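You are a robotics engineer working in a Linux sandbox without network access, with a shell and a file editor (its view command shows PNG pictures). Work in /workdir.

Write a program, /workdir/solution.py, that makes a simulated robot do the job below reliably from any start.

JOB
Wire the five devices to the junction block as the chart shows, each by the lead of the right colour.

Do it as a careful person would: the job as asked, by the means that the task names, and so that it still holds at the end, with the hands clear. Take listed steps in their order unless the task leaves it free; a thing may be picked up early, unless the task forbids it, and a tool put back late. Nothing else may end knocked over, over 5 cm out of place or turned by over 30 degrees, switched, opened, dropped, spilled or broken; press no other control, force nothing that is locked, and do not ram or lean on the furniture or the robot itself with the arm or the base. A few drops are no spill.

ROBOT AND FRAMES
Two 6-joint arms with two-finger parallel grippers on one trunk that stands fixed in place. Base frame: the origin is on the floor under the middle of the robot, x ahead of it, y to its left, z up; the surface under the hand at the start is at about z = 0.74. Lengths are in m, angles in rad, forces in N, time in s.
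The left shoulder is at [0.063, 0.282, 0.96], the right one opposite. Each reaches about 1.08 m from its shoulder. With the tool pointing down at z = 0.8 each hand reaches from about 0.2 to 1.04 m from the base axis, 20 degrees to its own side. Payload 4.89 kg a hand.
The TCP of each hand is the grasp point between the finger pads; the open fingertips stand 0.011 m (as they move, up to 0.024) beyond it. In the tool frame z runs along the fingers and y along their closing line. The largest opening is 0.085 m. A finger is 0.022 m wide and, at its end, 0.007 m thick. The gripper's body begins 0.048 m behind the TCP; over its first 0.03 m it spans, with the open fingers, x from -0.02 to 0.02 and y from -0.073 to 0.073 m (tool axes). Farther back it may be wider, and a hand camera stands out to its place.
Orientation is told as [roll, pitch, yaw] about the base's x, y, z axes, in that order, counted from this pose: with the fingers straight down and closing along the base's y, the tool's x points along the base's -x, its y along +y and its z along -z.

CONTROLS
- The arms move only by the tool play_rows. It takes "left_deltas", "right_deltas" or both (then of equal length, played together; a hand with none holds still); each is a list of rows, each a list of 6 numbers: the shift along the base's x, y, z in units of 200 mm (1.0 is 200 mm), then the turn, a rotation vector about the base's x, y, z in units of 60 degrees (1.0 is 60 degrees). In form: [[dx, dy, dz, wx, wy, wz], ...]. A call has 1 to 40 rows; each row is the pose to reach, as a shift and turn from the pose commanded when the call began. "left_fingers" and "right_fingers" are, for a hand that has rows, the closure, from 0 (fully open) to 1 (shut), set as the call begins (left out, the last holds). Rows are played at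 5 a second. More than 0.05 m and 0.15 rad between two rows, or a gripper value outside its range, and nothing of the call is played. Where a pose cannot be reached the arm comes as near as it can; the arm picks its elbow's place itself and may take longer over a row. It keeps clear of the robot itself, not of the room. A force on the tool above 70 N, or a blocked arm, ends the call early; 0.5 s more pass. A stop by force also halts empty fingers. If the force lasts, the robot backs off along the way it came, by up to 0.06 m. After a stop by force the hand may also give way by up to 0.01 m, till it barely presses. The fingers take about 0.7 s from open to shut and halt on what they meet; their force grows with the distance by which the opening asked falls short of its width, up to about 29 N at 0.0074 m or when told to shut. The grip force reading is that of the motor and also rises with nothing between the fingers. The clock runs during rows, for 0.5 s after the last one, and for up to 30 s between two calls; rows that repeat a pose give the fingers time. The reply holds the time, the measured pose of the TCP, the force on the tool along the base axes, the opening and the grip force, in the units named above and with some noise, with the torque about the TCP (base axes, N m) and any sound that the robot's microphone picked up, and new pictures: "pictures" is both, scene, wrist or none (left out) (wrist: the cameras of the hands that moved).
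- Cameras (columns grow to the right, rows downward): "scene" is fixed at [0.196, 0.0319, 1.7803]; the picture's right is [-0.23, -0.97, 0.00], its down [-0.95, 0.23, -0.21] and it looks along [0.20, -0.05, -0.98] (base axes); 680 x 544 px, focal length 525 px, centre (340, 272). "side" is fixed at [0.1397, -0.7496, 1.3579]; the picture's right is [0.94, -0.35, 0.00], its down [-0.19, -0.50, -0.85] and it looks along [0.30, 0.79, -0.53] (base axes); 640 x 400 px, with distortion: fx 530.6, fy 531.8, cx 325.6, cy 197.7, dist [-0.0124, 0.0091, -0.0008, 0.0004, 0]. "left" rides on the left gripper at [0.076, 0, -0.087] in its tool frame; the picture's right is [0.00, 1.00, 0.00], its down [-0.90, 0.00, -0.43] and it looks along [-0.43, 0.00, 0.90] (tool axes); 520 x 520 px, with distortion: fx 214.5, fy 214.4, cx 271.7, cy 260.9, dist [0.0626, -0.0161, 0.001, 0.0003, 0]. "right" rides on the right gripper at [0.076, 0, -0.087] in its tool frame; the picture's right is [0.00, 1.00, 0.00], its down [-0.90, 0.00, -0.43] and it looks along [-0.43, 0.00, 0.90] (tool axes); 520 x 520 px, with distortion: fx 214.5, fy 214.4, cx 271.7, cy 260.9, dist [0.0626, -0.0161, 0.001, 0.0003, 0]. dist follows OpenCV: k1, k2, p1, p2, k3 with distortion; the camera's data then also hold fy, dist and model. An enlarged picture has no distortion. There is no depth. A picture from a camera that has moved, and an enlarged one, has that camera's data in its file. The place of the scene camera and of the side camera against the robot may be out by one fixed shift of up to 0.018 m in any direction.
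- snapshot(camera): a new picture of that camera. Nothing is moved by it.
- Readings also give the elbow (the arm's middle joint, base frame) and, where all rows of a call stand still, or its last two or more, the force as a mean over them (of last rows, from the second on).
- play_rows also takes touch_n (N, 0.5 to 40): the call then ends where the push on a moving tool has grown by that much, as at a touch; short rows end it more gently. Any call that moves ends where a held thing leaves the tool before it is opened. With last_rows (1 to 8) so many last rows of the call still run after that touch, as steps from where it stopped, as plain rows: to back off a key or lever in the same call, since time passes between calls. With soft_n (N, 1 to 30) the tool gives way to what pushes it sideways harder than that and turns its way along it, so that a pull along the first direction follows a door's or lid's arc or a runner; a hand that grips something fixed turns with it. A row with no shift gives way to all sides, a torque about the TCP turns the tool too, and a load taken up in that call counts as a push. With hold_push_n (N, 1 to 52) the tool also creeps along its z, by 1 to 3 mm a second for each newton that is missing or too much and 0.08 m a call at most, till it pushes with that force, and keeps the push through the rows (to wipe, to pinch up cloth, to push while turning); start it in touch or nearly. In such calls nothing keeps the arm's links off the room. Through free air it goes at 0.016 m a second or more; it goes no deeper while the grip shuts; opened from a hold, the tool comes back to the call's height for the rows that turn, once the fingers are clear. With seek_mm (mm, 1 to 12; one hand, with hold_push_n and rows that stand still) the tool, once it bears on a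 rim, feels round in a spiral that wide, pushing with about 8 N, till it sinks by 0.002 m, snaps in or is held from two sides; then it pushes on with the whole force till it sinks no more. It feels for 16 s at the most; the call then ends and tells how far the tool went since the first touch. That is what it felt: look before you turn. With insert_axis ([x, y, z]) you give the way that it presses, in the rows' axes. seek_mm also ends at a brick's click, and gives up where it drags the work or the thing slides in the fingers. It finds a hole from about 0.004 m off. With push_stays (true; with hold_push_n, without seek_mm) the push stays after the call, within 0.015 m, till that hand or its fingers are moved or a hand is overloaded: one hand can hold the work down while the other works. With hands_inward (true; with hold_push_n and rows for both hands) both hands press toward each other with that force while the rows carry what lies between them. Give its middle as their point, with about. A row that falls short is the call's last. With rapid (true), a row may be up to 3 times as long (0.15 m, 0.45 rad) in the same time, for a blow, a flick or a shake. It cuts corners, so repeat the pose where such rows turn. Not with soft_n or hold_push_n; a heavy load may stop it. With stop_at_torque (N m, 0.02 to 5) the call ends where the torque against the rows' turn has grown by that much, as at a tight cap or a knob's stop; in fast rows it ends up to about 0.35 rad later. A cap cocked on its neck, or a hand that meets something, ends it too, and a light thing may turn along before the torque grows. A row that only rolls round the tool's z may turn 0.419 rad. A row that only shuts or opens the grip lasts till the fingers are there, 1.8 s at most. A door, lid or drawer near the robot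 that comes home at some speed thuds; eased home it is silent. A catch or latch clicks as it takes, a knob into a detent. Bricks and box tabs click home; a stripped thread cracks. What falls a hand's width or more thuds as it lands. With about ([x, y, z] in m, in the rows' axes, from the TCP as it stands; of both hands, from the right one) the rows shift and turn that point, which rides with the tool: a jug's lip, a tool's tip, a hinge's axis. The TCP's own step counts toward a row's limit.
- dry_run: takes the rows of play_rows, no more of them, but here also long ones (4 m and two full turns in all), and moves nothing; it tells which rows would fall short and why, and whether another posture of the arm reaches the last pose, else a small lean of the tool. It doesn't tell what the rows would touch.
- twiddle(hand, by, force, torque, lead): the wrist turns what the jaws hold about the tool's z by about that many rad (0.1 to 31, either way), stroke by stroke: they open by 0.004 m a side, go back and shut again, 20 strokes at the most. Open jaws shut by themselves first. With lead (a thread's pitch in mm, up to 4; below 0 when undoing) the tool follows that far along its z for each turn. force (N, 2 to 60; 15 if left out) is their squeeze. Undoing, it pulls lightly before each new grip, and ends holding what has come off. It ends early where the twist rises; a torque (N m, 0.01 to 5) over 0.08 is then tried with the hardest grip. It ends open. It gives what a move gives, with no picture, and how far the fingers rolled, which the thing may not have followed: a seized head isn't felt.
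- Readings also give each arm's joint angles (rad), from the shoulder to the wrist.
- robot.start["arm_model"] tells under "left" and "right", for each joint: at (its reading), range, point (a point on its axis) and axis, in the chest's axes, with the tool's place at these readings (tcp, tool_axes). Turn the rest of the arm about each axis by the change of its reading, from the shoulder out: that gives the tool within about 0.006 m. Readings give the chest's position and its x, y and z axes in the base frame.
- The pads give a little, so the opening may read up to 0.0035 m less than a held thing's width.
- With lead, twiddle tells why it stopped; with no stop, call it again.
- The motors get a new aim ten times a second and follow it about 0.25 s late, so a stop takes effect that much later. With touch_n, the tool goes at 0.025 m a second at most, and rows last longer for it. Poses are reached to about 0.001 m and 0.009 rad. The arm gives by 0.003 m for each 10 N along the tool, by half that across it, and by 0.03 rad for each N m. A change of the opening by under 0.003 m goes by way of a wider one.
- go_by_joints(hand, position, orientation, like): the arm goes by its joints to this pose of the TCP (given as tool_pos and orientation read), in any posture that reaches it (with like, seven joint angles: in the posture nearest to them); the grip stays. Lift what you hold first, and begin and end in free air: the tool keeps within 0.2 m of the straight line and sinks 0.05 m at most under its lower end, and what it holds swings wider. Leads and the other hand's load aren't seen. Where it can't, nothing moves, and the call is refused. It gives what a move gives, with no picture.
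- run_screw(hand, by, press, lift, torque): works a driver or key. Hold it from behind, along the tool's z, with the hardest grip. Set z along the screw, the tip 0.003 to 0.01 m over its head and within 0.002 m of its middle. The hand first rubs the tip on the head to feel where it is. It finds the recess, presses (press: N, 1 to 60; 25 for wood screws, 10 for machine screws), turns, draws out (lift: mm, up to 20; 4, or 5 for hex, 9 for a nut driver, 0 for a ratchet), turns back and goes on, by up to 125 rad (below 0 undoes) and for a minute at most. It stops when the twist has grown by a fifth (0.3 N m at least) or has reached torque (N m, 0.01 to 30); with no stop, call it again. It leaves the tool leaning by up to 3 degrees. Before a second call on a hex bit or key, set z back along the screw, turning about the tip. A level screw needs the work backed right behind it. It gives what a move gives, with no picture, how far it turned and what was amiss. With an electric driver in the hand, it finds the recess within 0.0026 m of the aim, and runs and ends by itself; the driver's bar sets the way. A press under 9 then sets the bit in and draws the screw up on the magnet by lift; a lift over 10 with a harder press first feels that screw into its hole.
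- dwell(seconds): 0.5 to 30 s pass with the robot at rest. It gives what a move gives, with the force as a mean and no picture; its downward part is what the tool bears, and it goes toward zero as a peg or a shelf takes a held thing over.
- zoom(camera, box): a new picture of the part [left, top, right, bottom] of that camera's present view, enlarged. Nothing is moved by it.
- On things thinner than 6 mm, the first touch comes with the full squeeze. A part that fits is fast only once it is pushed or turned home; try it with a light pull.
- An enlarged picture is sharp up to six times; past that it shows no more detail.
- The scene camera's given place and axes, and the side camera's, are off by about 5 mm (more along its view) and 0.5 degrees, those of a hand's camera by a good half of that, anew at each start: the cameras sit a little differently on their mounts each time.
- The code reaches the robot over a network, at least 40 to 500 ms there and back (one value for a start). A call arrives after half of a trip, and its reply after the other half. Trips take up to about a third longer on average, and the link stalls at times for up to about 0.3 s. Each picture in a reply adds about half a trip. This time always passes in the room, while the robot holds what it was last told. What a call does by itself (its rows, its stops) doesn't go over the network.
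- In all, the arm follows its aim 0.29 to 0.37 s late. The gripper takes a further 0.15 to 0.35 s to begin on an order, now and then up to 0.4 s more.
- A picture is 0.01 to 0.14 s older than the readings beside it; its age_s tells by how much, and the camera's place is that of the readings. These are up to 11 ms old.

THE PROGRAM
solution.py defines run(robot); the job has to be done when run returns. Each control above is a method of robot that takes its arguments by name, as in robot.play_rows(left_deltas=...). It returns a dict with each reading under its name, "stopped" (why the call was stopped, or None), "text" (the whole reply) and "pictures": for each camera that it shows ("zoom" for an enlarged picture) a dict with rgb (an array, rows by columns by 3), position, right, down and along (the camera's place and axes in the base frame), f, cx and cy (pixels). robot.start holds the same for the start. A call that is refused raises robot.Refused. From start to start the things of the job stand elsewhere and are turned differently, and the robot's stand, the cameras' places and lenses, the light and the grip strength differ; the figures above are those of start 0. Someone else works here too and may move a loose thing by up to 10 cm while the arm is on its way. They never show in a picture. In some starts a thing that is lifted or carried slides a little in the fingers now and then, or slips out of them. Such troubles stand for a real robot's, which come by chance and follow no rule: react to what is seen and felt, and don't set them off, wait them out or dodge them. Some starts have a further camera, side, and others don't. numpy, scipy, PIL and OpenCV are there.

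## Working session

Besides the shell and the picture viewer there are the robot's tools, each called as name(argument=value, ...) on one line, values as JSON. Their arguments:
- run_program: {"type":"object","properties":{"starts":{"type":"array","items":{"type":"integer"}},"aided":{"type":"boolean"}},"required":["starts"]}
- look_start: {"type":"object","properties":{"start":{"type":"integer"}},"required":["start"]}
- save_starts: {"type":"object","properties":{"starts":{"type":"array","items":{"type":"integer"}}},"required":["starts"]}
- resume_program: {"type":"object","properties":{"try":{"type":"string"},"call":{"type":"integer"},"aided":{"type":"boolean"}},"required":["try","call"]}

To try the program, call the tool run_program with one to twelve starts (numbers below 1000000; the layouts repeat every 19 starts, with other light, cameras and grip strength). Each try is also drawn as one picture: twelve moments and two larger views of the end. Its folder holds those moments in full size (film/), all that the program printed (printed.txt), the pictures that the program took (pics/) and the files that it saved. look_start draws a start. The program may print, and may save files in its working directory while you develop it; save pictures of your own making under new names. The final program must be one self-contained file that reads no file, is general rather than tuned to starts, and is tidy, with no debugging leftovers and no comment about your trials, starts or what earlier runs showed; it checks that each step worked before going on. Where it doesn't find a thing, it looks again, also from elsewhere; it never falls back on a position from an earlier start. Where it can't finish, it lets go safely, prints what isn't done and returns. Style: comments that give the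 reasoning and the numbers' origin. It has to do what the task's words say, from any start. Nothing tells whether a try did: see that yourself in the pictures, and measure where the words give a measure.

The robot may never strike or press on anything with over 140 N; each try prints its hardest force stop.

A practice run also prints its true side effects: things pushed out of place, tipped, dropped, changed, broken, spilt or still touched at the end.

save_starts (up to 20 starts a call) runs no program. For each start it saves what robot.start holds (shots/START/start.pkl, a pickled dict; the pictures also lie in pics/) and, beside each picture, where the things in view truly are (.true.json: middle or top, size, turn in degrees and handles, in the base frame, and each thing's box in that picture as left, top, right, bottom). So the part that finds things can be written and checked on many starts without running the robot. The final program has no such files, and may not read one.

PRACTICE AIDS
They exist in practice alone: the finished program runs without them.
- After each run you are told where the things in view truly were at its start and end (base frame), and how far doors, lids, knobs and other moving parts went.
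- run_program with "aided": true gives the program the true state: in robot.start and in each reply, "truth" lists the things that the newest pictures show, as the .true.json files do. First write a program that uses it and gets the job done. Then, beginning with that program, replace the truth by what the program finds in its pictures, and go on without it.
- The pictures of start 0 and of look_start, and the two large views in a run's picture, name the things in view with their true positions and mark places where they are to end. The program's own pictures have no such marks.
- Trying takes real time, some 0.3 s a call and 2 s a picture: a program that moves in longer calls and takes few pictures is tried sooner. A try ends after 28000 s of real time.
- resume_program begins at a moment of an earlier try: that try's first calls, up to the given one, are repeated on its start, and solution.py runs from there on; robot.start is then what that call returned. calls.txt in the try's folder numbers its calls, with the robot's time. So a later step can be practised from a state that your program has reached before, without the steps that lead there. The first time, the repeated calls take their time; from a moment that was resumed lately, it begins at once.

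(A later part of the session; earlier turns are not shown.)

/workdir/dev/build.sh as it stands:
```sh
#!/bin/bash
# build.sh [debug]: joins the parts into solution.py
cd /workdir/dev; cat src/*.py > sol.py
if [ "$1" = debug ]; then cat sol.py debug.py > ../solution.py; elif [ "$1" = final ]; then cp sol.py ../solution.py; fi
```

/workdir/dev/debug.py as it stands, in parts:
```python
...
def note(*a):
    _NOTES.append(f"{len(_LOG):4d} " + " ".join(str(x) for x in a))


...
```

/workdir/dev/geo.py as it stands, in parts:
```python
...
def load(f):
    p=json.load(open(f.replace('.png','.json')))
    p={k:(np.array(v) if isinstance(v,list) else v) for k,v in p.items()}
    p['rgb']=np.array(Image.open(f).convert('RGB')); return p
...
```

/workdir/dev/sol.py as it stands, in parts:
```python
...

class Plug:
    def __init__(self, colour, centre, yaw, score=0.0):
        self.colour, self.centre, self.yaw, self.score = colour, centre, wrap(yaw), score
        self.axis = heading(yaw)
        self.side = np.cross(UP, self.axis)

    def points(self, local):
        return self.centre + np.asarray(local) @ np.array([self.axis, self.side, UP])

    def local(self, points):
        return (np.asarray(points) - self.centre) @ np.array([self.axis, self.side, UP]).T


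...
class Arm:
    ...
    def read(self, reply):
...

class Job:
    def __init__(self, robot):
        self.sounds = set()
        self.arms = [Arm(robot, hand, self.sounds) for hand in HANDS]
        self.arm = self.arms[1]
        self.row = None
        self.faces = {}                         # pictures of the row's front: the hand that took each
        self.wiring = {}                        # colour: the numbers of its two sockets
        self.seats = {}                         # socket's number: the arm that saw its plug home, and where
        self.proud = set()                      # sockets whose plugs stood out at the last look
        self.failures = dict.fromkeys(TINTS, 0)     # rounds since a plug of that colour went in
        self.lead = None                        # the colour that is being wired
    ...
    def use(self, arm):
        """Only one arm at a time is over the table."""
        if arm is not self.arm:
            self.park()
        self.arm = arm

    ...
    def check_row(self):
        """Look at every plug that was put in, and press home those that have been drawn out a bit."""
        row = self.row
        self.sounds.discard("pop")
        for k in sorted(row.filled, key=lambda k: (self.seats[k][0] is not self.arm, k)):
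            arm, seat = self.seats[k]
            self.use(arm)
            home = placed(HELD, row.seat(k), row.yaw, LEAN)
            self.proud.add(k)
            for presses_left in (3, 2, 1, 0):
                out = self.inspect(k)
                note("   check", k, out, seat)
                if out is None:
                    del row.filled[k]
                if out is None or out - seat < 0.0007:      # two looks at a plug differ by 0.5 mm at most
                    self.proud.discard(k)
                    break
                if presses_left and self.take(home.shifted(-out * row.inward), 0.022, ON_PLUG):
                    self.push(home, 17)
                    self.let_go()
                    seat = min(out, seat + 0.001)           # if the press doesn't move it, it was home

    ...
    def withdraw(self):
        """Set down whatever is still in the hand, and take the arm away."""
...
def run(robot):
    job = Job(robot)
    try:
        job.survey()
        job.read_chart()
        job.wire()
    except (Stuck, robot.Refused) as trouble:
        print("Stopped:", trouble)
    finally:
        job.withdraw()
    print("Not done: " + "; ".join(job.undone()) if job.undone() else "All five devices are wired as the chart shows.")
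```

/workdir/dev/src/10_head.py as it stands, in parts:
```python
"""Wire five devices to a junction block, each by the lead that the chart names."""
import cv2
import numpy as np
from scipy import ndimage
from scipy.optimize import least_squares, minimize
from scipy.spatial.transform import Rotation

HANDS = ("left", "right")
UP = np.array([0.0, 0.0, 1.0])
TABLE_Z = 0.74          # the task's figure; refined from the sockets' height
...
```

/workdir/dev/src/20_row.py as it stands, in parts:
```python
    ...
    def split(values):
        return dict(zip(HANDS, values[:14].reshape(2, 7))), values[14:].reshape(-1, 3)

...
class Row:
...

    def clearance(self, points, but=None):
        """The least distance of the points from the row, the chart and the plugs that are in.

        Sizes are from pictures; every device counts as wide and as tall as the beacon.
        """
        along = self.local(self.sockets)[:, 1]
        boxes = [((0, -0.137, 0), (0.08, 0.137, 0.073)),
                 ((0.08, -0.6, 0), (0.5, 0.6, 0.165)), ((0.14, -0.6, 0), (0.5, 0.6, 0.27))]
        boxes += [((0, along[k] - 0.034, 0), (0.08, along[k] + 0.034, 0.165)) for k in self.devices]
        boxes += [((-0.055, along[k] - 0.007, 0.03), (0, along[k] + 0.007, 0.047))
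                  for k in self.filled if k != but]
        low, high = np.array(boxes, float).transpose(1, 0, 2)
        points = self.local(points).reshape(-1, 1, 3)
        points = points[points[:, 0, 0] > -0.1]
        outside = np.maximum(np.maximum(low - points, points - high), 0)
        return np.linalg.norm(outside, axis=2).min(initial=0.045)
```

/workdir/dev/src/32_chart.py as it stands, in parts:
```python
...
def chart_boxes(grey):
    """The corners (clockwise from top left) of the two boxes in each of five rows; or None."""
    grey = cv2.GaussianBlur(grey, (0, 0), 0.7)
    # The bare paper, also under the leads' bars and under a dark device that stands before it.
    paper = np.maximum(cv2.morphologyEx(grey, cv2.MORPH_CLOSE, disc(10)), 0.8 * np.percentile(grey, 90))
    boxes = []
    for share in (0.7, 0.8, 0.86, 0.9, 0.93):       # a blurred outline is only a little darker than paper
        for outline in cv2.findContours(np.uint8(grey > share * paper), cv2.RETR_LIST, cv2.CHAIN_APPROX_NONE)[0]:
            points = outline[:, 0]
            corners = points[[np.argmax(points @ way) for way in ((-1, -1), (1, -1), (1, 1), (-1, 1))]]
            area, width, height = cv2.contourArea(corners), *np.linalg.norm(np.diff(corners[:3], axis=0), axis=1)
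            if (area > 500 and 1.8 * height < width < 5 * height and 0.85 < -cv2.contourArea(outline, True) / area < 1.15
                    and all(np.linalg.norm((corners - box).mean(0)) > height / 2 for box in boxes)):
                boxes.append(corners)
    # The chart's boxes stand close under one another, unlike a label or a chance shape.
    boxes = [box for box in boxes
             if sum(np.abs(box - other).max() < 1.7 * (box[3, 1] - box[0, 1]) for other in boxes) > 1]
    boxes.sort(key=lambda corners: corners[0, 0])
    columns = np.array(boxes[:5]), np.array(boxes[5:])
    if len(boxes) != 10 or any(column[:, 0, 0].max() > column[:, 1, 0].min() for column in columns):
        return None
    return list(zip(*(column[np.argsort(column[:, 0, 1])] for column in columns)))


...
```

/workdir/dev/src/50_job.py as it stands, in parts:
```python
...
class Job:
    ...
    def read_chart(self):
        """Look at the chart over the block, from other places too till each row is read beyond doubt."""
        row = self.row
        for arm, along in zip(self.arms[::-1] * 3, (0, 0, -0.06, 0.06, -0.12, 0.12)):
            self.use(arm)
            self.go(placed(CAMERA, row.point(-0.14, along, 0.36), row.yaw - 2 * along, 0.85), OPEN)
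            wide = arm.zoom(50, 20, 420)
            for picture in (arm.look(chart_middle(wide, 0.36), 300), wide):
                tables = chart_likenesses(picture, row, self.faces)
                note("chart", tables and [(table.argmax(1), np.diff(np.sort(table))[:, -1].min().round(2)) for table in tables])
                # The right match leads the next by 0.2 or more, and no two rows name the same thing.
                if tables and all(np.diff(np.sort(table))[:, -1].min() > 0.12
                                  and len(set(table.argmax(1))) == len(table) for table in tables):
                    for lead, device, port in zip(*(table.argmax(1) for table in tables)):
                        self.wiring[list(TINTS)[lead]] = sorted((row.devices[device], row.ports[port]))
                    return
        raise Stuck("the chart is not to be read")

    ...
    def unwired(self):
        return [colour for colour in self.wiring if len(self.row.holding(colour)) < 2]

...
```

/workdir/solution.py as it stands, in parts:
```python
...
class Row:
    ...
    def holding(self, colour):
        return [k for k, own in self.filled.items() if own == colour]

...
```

```bash
cd /workdir/dev; cat t_log.py; python3 - <<'E'
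import pickle
L=pickle.load(open('../runs/020_start86/log.pkl','rb'))['log']
print(len(L))
for n,name,kw,e in L[-3:]:
    print(n,name,list(e.keys()))
    if 'truth' in e:
        for t in e['truth']: print(t)
E
```

```text
from rl import *
R=Run(sys.argv[1]);lo,hi=int(sys.argv[2]),int(sys.argv[3])
for n,nm,kw,r in R.log[lo-1:hi]:
    if nm=='play_rows':
        h='left' if 'left_deltas' in kw else 'right'
        print(n,h[0],r[h+'_tool_pos'],np.round(r[h+'_orientation'],2),'F',r[h+'_wrist_force'],r[h+'_grip_width'],len(kw[h+'_deltas']),kw.get('touch_n',''),str(r.get('stopped') or '')[11:110],r.get('heard') or '',r['clock'], r[h+'_joint angles'] if len(sys.argv)>4 else '')
    else: print(n,nm,kw.get('box',''))
284
282 zoom ['stopped', '1.93 times; it has an f, cx and cy of its own', 'truth', 'pictures']
{'name': 'yellow lead', 'centre': [0.521, 0.316, 0.757], 'corners': [[0.5, 0.396, 0.752], [0.448, 0.288, 0.743], [0.622, 0.173, 0.78], [0.622, 0.46, 0.78]], 'top_z': 0.78}
{'name': 'yellow plug', 'centre': [0.645, 0.173, 0.78], 'size': [0.014, 0.014, 0.05], 'yaw': 156.0, 'tilt': 90, 'foot_top_z': [0.773, 0.787]}
{'name': 'yellow plug', 'centre': [0.645, 0.46, 0.78], 'size': [0.014, 0.014, 0.05], 'yaw': 92.0, 'tilt': 90, 'foot_top_z': [0.772, 0.788]}
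{'name': 'blue lead', 'centre': [0.525, 0.22, 0.756], 'corners': [[0.46, 0.25, 0.742], [0.53, 0.113, 0.754], [0.622, 0.074, 0.78], [0.622, 0.37, 0.78]], 'top_z': 0.781}
{'name': 'blue plug', 'centre': [0.645, 0.074, 0.78], 'size': [0.014, 0.014, 0.05], 'yaw': 96.0, 'tilt': 90, 'foot_top_z': [0.772, 0.788]}
{'name': 'blue plug', 'centre': [0.645, 0.37, 0.78], 'size': [0.014, 0.014, 0.05], 'yaw': -90.0, 'tilt': 90, 'foot_top_z': [0.77, 0.79]}
{'name': 'red lead', 'centre': [0.522, 0.139, 0.763], 'corners': [[0.442, 0.152, 0.768], [0.441, 0.114, 0.748], [0.622, 0.007, 0.78], [0.622, 0.28, 0.78]], 'top_z': 0.78}
{'name': 'red plug', 'centre': [0.645, 0.28, 0.78], 'size': [0.014, 0.014, 0.05], 'yaw': 95.0, 'tilt': 91, 'foot_top_z': [0.771, 0.788]}
{'name': 'red plug', 'centre': [0.645, 0.007, 0.78], 'size': [0.014, 0.014, 0.05], 'yaw': 89.0, 'tilt': 90, 'foot_top_z': [0.771, 0.789]}
{'name': 'green lead', 'centre': [0.516, 0.018, 0.757], 'corners': [[0.435, 0.045, 0.742], [0.437, -0.007, 0.743], [0.622, -0.11, 0.779], [0.622, 0.14, 0.78]], 'top_z': 0.78}
{'name': 'green plug', 'centre': [0.645, -0.11, 0.779], 'size': [0.014, 0.014, 0.05], 'yaw': -101.0, 'tilt': 92, 'foot_top_z': [0.77, 0.788]}
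{'name': 'green plug', 'centre': [0.645, 0.139, 0.78], 'size': [0.014, 0.014, 0.05], 'yaw': 94.0, 'tilt': 90, 'foot_top_z': [0.772, 0.788]}
{'name': 'white lead', 'centre': [0.517, -0.084, 0.754], 'corners': [[0.439, -0.057, 0.742], [0.438, -0.11, 0.742], [0.622, -0.21, 0.778], [0.622, 0.04, 0.78]], 'top_z': 0.78}
{'name': 'white plug', 'centre': [0.645, 0.04, 0.78], 'size': [0.014, 0.014, 0.05], 'yaw': 90.0, 'tilt': 90, 'foot_top_z': [0.772, 0.788]}
{'name': 'white plug', 'centre': [0.644, -0.21, 0.779], 'size': [0.014, 0.014, 0.05], 'yaw': 7.0, 'tilt': 92, 'foot_top_z': [0.771, 0.787]}
283 zoom ['stopped', '1.94 times; it has an f, cx and cy of its own', 'truth', 'pictures']
{'name': 'yellow lead', 'centre': [0.521, 0.316, 0.757], 'corners': [[0.5, 0.396, 0.752], [0.448, 0.288, 0.743], [0.622, 0.173, 0.78], [0.622, 0.46, 0.78]], 'top_z': 0.78}
{'name': 'yellow plug', 'centre': [0.645, 0.173, 0.78], 'size': [0.014, 0.014, 0.05], 'yaw': 156.0, 'tilt': 90, 'foot_top_z': [0.773, 0.787]}
{'name': 'yellow plug', 'centre': [0.645, 0.46, 0.78], 'size': [0.014, 0.014, 0.05], 'yaw': 92.0, 'tilt': 90, 'foot_top_z': [0.772, 0.788]}
{'name': 'blue lead', 'centre': [0.525, 0.22, 0.756], 'corners': [[0.46, 0.25, 0.742], [0.53, 0.113, 0.754], [0.622, 0.074, 0.78], [0.622, 0.37, 0.78]], 'top_z': 0.781}
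{'name': 'blue plug', 'centre': [0.645, 0.074, 0.78], 'size': [0.014, 0.014, 0.05], 'yaw': 96.0, 'tilt': 90, 'foot_top_z': [0.772, 0.788]}
{'name': 'blue plug', 'centre': [0.645, 0.37, 0.78], 'size': [0.014, 0.014, 0.05], 'yaw': -90.0, 'tilt': 90, 'foot_top_z': [0.77, 0.79]}
{'name': 'red lead', 'centre': [0.522, 0.139, 0.763], 'corners': [[0.442, 0.152, 0.768], [0.441, 0.114, 0.748], [0.622, 0.007, 0.78], [0.622, 0.28, 0.78]], 'top_z': 0.78}
{'name': 'red plug', 'centre': [0.645, 0.28, 0.78], 'size': [0.014, 0.014, 0.05], 'yaw': 95.0, 'tilt': 91, 'foot_top_z': [0.771, 0.788]}
{'name': 'red plug', 'centre': [0.645, 0.007, 0.78], 'size': [0.014, 0.014, 0.05], 'yaw': 89.0, 'tilt': 90, 'foot_top_z': [0.771, 0.789]}
{'name': 'green lead', 'centre': [0.516, 0.018, 0.757], 'corners': [[0.435, 0.045, 0.742], [0.437, -0.007, 0.743], [0.622, -0.11, 0.779], [0.622, 0.14, 0.78]], 'top_z': 0.78}
{'name': 'green plug', 'centre': [0.645, -0.11, 0.779], 'size': [0.014, 0.014, 0.05], 'yaw': -101.0, 'tilt': 92, 'foot_top_z': [0.77, 0.788]}
{'name': 'green plug', 'centre': [0.645, 0.139, 0.78], 'size': [0.014, 0.014, 0.05], 'yaw': 94.0, 'tilt': 90, 'foot_top_z': [0.772, 0.788]}
{'name': 'white lead', 'centre': [0.517, -0.084, 0.754], 'corners': [[0.439, -0.057, 0.742], [0.438, -0.11, 0.742], [0.622, -0.21, 0.778], [0.622, 0.04, 0.78]], 'top_z': 0.78}
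{'name': 'white plug', 'centre': [0.645, 0.04, 0.78], 'size': [0.014, 0.014, 0.05], 'yaw': 90.0, 'tilt': 90, 'foot_top_z': [0.772, 0.788]}
{'name': 'white plug', 'centre': [0.644, -0.21, 0.779], 'size': [0.014, 0.014, 0.05], 'yaw': 7.0, 'tilt': 92, 'foot_top_z': [0.771, 0.787]}
284 play_rows ['stopped', 'clock', 'left_tool_pos', 'left_orientation', 'left_wrist_force', 'left_torque', 'left_grip_width', 'left_grip_force', 'left_joint angles', 'left_elbow', 'right_tool_pos', 'right_orientation', 'right_wrist_force', 'right_torque', 'right_grip_width', 'right_grip_force', 'right_joint angles', 'right_elbow', "right joints allow a turn about the tool's z of", 'chest position', 'chest axes', 'truth', 'pictures']
{'name': 'yellow lead', 'centre': [0.521, 0.316, 0.757], 'corners': [[0.5, 0.396, 0.752], [0.448, 0.288, 0.743], [0.622, 0.173, 0.78], [0.622, 0.46, 0.78]], 'top_z': 0.78}
{'name': 'yellow plug', 'centre': [0.645, 0.173, 0.78], 'size': [0.014, 0.014, 0.05], 'yaw': 156.0, 'tilt': 90, 'foot_top_z': [0.773, 0.787]}
{'name': 'yellow plug', 'centre': [0.645, 0.46, 0.78], 'size': [0.014, 0.014, 0.05], 'yaw': 92.0, 'tilt': 90, 'foot_top_z': [0.772, 0.788]}
{'name': 'blue lead', 'centre': [0.525, 0.22, 0.756], 'corners': [[0.46, 0.25, 0.742], [0.53, 0.113, 0.754], [0.622, 0.074, 0.78], [0.622, 0.37, 0.78]], 'top_z': 0.781}
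{'name': 'blue plug', 'centre': [0.645, 0.074, 0.78], 'size': [0.014, 0.014, 0.05], 'yaw': 96.0, 'tilt': 90, 'foot_top_z': [0.772, 0.788]}
{'name': 'blue plug', 'centre': [0.645, 0.37, 0.78], 'size': [0.014, 0.014, 0.05], 'yaw': -90.0, 'tilt': 90, 'foot_top_z': [0.77, 0.79]}
{'name': 'red lead', 'centre': [0.522, 0.139, 0.763], 'corners': [[0.442, 0.152, 0.768], [0.441, 0.114, 0.748], [0.622, 0.007, 0.78], [0.622, 0.28, 0.78]], 'top_z': 0.78}
{'name': 'red plug', 'centre': [0.645, 0.28, 0.78], 'size': [0.014, 0.014, 0.05], 'yaw': 95.0, 'tilt': 91, 'foot_top_z': [0.771, 0.788]}
{'name': 'red plug', 'centre': [0.645, 0.007, 0.78], 'size': [0.014, 0.014, 0.05], 'yaw': 89.0, 'tilt': 90, 'foot_top_z': [0.771, 0.789]}
{'name': 'green lead', 'centre': [0.516, 0.018, 0.757], 'corners': [[0.435, 0.045, 0.742], [0.437, -0.007, 0.743], [0.622, -0.11, 0.779], [0.622, 0.14, 0.78]], 'top_z': 0.78}
{'name': 'green plug', 'centre': [0.645, -0.11, 0.779], 'size': [0.014, 0.014, 0.05], 'yaw': -101.0, 'tilt': 92, 'foot_top_z': [0.77, 0.788]}
{'name': 'green plug', 'centre': [0.645, 0.139, 0.78], 'size': [0.014, 0.014, 0.05], 'yaw': 94.0, 'tilt': 90, 'foot_top_z': [0.772, 0.788]}
{'name': 'white lead', 'centre': [0.517, -0.084, 0.754], 'corners': [[0.439, -0.057, 0.742], [0.438, -0.11, 0.742], [0.622, -0.21, 0.778], [0.622, 0.04, 0.78]], 'top_z': 0.78}
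{'name': 'white plug', 'centre': [0.645, 0.04, 0.78], 'size': [0.014, 0.014, 0.05], 'yaw': 90.0, 'tilt': 90, 'foot_top_z': [0.772, 0.788]}
{'name': 'white plug', 'centre': [0.644, -0.21, 0.779], 'size': [0.014, 0.014, 0.05], 'yaw': 7.0, 'tilt': 92, 'foot_top_z': [0.771, 0.787]}
```

```bash
cd /workdir/dev; python3 t_log.py 020_start86 102 112; python3 - <<'E'
import pickle, numpy as np
L=pickle.load(open('../runs/020_start86/log.pkl','rb'))['log']
last=None
for n,name,kw,e in L[100:]:
    for t in e.get('truth',[]):
        if t['name']=='white plug' and abs(t['centre'][1]+0.21)<0.01 and t['centre'][0]>0.6:
            s=(t['centre'],t['tilt'],t['foot_top_z'])
            if s!=last: print(n,name,s)
            last=s
for n,name,kw,e in L[103:107]:
    print(n,name,e.get('stopped'),e.get('heard'))
E
grep -h "heard" ../runs/020_*/notes.txt | sed -E 's/^ *[0-9]+ +heard [0-9]+ //' | sed -E 's/[0-9.]+/N/g' | sort | uniq -c | sort -rn | head
```

```text
102 r [0.477, -0.2308, 0.8284] [-0.   -0.42 -1.13] F [0.5, 0.0, 0.3] 0.0138 5 4   340.1 
103 r [0.5744, -0.2106, 0.8297] [ 0.   -0.42  0.  ] F [-0.6, 0.2, -0.1] 0.0138 12 4   345.6 
104 zoom [227, 251, 317, 341]
105 r [0.6147, -0.2092, 0.8007] [-0.   -0.42  0.  ] F [-0.4, -0.3, -1.2] 0.0138 5    349.4 
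106 r [0.6319, -0.2099, 0.7995] [-0.   -0.41  0.  ] F [-0.8, 0.3, 0.6] 0.0138 31 15 row 24 (right hand): the force on the tool changed by as much as was asked; the commanded pose now  snap 355.0 
107 r [0.6317, -0.2099, 0.7995] [-0.   -0.42  0.  ] F [-0.1, -0.2, -1.0] 0.0226 6    357.8 
108 r [0.6072, -0.21, 0.8547] [-0.   -0.42  0.  ] F [-0.3, 1.1, -0.2] 0.0226 4    359.6 
109 r [0.5917, -0.21, 0.929] [ 0.   -0.25  0.  ] F [-0.2, 0.5, -0.8] 0.0226 6    361.8 
110 zoom [227, 196, 314, 283]
111 r [0.4882, 0.0889, 1.084] [ 0.   -0.1  -0.01] F [0.1, -0.2, 0.3] 0.085 13    365.9 
112 zoom [0, 15, 280, 295]
105 play_rows ([0.628, -0.209, 0.78], 90, [0.773, 0.788])
106 play_rows ([0.645, -0.21, 0.779], 93, [0.77, 0.787])
107 play_rows ([0.644, -0.21, 0.779], 93, [0.771, 0.787])
123 play_rows ([0.644, -0.21, 0.779], 92, [0.771, 0.787])
104 zoom None None
105 play_rows None None
106 play_rows stopped in row 24 (right hand): the force on the tool changed by as much as was asked; the commanded pose now lies on the row's line, as far along as the tool got snap
107 play_rows None None
    120 snap
```

```bash
cd /workdir/dev; python3 - <<'E'
import re
def sub(path, old, new):
    s=open(path).read()
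    assert s.count(old)==1,(path,old,s.count(old))
    open(path,'w').write(s.replace(old,new))

sub('src/10_head.py','"""Wire five devices to a junction block, each by the lead that the chart names."""\n',
'''"""Wire five devices to a junction block, each by the lead that the chart names.

All is found with the two hand cameras. They first survey the row of sockets, which also tells how
each camera sits on its mount, and read the chart. Then every round begins with a new look at the
table and does one step: it puts a plug in, or lays a lead's end where its plug can be taken. So a
lead that was moved or has slipped is simply found again. A plug counts as in once its latch has
clicked and a picture shows it home, and all ten are looked at once more at the end.
"""
''')
sub('src/20_row.py','def clearance(self, points, but=None):','def clearance(self, points):')
sub('src/20_row.py','''        boxes += [((-0.055, along[k] - 0.007, 0.03), (0, along[k] + 0.007, 0.047))
                  for k in self.filled if k != but]
''','''        boxes += [((-0.055, along[k] - 0.007, 0.03), (0, along[k] + 0.007, 0.047)) for k in self.filled]
''')
sub('src/50_job.py','''            arm, seat = self.seats[k]
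            self.use(arm)
''','''            arm, seat = self.seats[k]
            seat = min(seat, 0.0003)                        # it may not have been quite home at the first look
            self.use(arm)
''')
sub('src/50_job.py','''    except (Stuck, robot.Refused) as trouble:
        print("Stopped:", trouble)
    finally:
        job.withdraw()
    print("Not done: " + "; ".join(job.undone()) if job.undone() else "All five devices are wired as the chart shows.")''',
'''    except Exception as trouble:            # whatever it is, the hand must still let go and leave
        print(f"Stopped ({type(trouble).__name__}): {trouble}")
    try:
        job.withdraw()
    except robot.Refused as trouble:
        print("The arm could not be taken away:", trouble)
    undone = job.undone()
    print("Not done: " + "; ".join(undone) if undone else "All five devices are wired as the chart shows.")
''')
sub('src/50_job.py','''class Job:
    def __init__''','''class Job:
    """The two arms, and all that is known of the row and of the work done so far."""

    def __init__''')
sub('src/30_table.py','''class Plug:
    def __init__''','''class Plug:
    """A level plug: the middle of its barrel, and the heading of its pin."""

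    def __init__''')
open('build.sh','w').write('''#!/bin/bash
# build.sh [debug|final]: joins the parts into solution.py
cd /workdir/dev; cat src/*.py > sol.py
grep -v 'note(' sol.py > final.py
if [ "$1" = debug ]; then cat sol.py debug.py > ../solution.py; elif [ "$1" = final ]; then cp final.py ../solution.py; fi
''')
E
./build.sh final; cat > lint.py <<'E'
import ast,sys,re,collections
src=open('/workdir/dev/final.py').read()
tree=ast.parse(src)
names=collections.Counter(); attrs=collections.Counter()
for n in ast.walk(tree):
    if isinstance(n,ast.Name) and isinstance(n.ctx,ast.Load): names[n.id]+=1
    if isinstance(n,ast.Attribute) and isinstance(n.ctx,ast.Load): attrs[n.attr]+=1
for n in tree.body:
    if isinstance(n,(ast.FunctionDef,ast.ClassDef)) and not names[n.name]: print('unused',n.name)
    if isinstance(n,ast.Assign):
        for t in ast.walk(n):
            if isinstance(t,ast.Name) and isinstance(t.ctx,ast.Store) and not names[t.id]: print('unused const',t.id)
    if isinstance(n,(ast.Import,ast.ImportFrom)):
        for a in n.names:
            if not names[a.asname or a.name]: print('unused import',a.name)
    if isinstance(n,ast.ClassDef):
        for m in n.body:
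            if isinstance(m,ast.FunctionDef) and not m.name.startswith('__') and not attrs[m.name]: print('unused method',n.name,m.name)
for n in ast.walk(tree):
    if isinstance(n,ast.Attribute) and isinstance(n.ctx,ast.Store) and not attrs[n.attr]: print('unused attr',n.attr,n.lineno)
    if isinstance(n,ast.FunctionDef):
        loads={x.id for x in ast.walk(n) if isinstance(x,ast.Name) and isinstance(x.ctx,ast.Load)}
        for a in n.args.args:
            if a.arg not in loads and a.arg!='self': print('unused arg',n.name,a.arg)
        for x in ast.walk(n):
            if isinstance(x,ast.Name) and isinstance(x.ctx,ast.Store) and x.id not in loads and x.id!='_': print('unused local',n.name,x.id,x.lineno)
import builtins
stored={x.id for x in ast.walk(tree) if isinstance(x,ast.Name) and isinstance(x.ctx,ast.Store)}|{x.name for x in ast.walk(tree) if isinstance(x,(ast.FunctionDef,ast.ClassDef,ast.ExceptHandler))}|{x.arg for x in ast.walk(tree) if isinstance(x,ast.arg)}|{a.asname or a.name for x in ast.walk(tree) if isinstance(x,(ast.Import,ast.ImportFrom)) for a in x.names}
print('undefined',[k for k in names if k not in stored and not hasattr(builtins,k)])
for i,l in enumerate(src.split('\n'),1):
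    if len(l)>120: print('long',i,len(l))
print(len(src.split('\n')),'lines')
E
python3 lint.py; grep -n -B2 "^# -----" final.py | cut -c1-100; tail -22 final.py
```

```text
unused run
undefined []
long 574 121
long 1453 121
1472 lines
52-
53-
54:# ------------------------------------------------------------------ pictures
--
99-
100-
101:# ------------------------------------------------------------------ the row of sockets
--
281-
282-
283:# ------------------------------------------------------------------ the leads on the table
--
502-
503-
504:# ------------------------------------------------------------------ the chart
--
614-    return [np.array(table) for table in (leads, devices, ports)]
615-
616:# ------------------------------------------------------------------ a plug from close behind
--
684-    return -move[0] if score > 0.35 else None
685-
686:# ------------------------------------------------------------------ the arms
--
844-
845-
846:# ------------------------------------------------------------------ where to take hold
--
1022-
1023-
1024:# ------------------------------------------------------------------ the job
    def undone(self):
        if not self.wiring:
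            return ["no lead is wired"]
        return ([f"the {colour} lead has {len(self.row.holding(colour))} of its 2 plugs in" for colour in self.unwired()]
                + [f"a {self.row.filled[k]} plug may not be quite home" for k in self.proud if k in self.row.filled])


def run(robot):
    job = Job(robot)
    try:
        job.survey()
        job.read_chart()
        job.wire()
    except Exception as trouble:            # whatever it is, the hand must still let go and leave
        print(f"Stopped ({type(trouble).__name__}): {trouble}")
    try:
        job.withdraw()
    except robot.Refused as trouble:
        print("The arm could not be taken away:", trouble)
    undone = job.undone()
    print("Not done: " + "; ".join(undone) if undone else "All five devices are wired as the chart shows.")
```

```bash
cd /workdir/dev; python3 - <<'E'
def sub(path, old, new):
    s=open(path).read()
    assert s.count(old)==1,(path,old,s.count(old))
    open(path,'w').write(s.replace(old,new))
sub('src/32_chart.py','''            if (area > 500 and 1.8 * height < width < 5 * height and 0.85 < -cv2.contourArea(outline, True) / area < 1.15
''','''            if (area > 500 and 1.8 * height < width < 5 * height
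                    and 0.85 < -cv2.contourArea(outline, True) / area < 1.15
''')
sub('src/50_job.py','''        return ([f"the {colour} lead has {len(self.row.holding(colour))} of its 2 plugs in" for colour in self.unwired()]
                + [f"a {self.row.filled[k]} plug may not be quite home" for k in self.proud if k in self.row.filled])
''','''        row = self.row
        return ([f"the {colour} lead has {len(row.holding(colour))} of its 2 plugs in" for colour in self.unwired()]
                + [f"a {row.filled[k]} plug may not be quite home" for k in self.proud if k in row.filled])
''')
for p in ('src/35_close.py','src/40_arm.py'):
    s=open(p).read(); open(p,'w').write('\n'+s)
E
./build.sh final; python3 lint.py; python3 -c "import ast;ast.parse(open('/workdir/solution.py').read())"; cd /workdir; python3 -c "import solution; print('ok')"; rm -rf __pycache__; grep -nE "note|truth|open\(|pickle" solution.py; cp -r dev/src dev/src_v6; df -h /workdir | tail -1
```

```text
unused run
undefined []
1476 lines
ok
/dev/vda        252G  1.8G   80G   3% /
```

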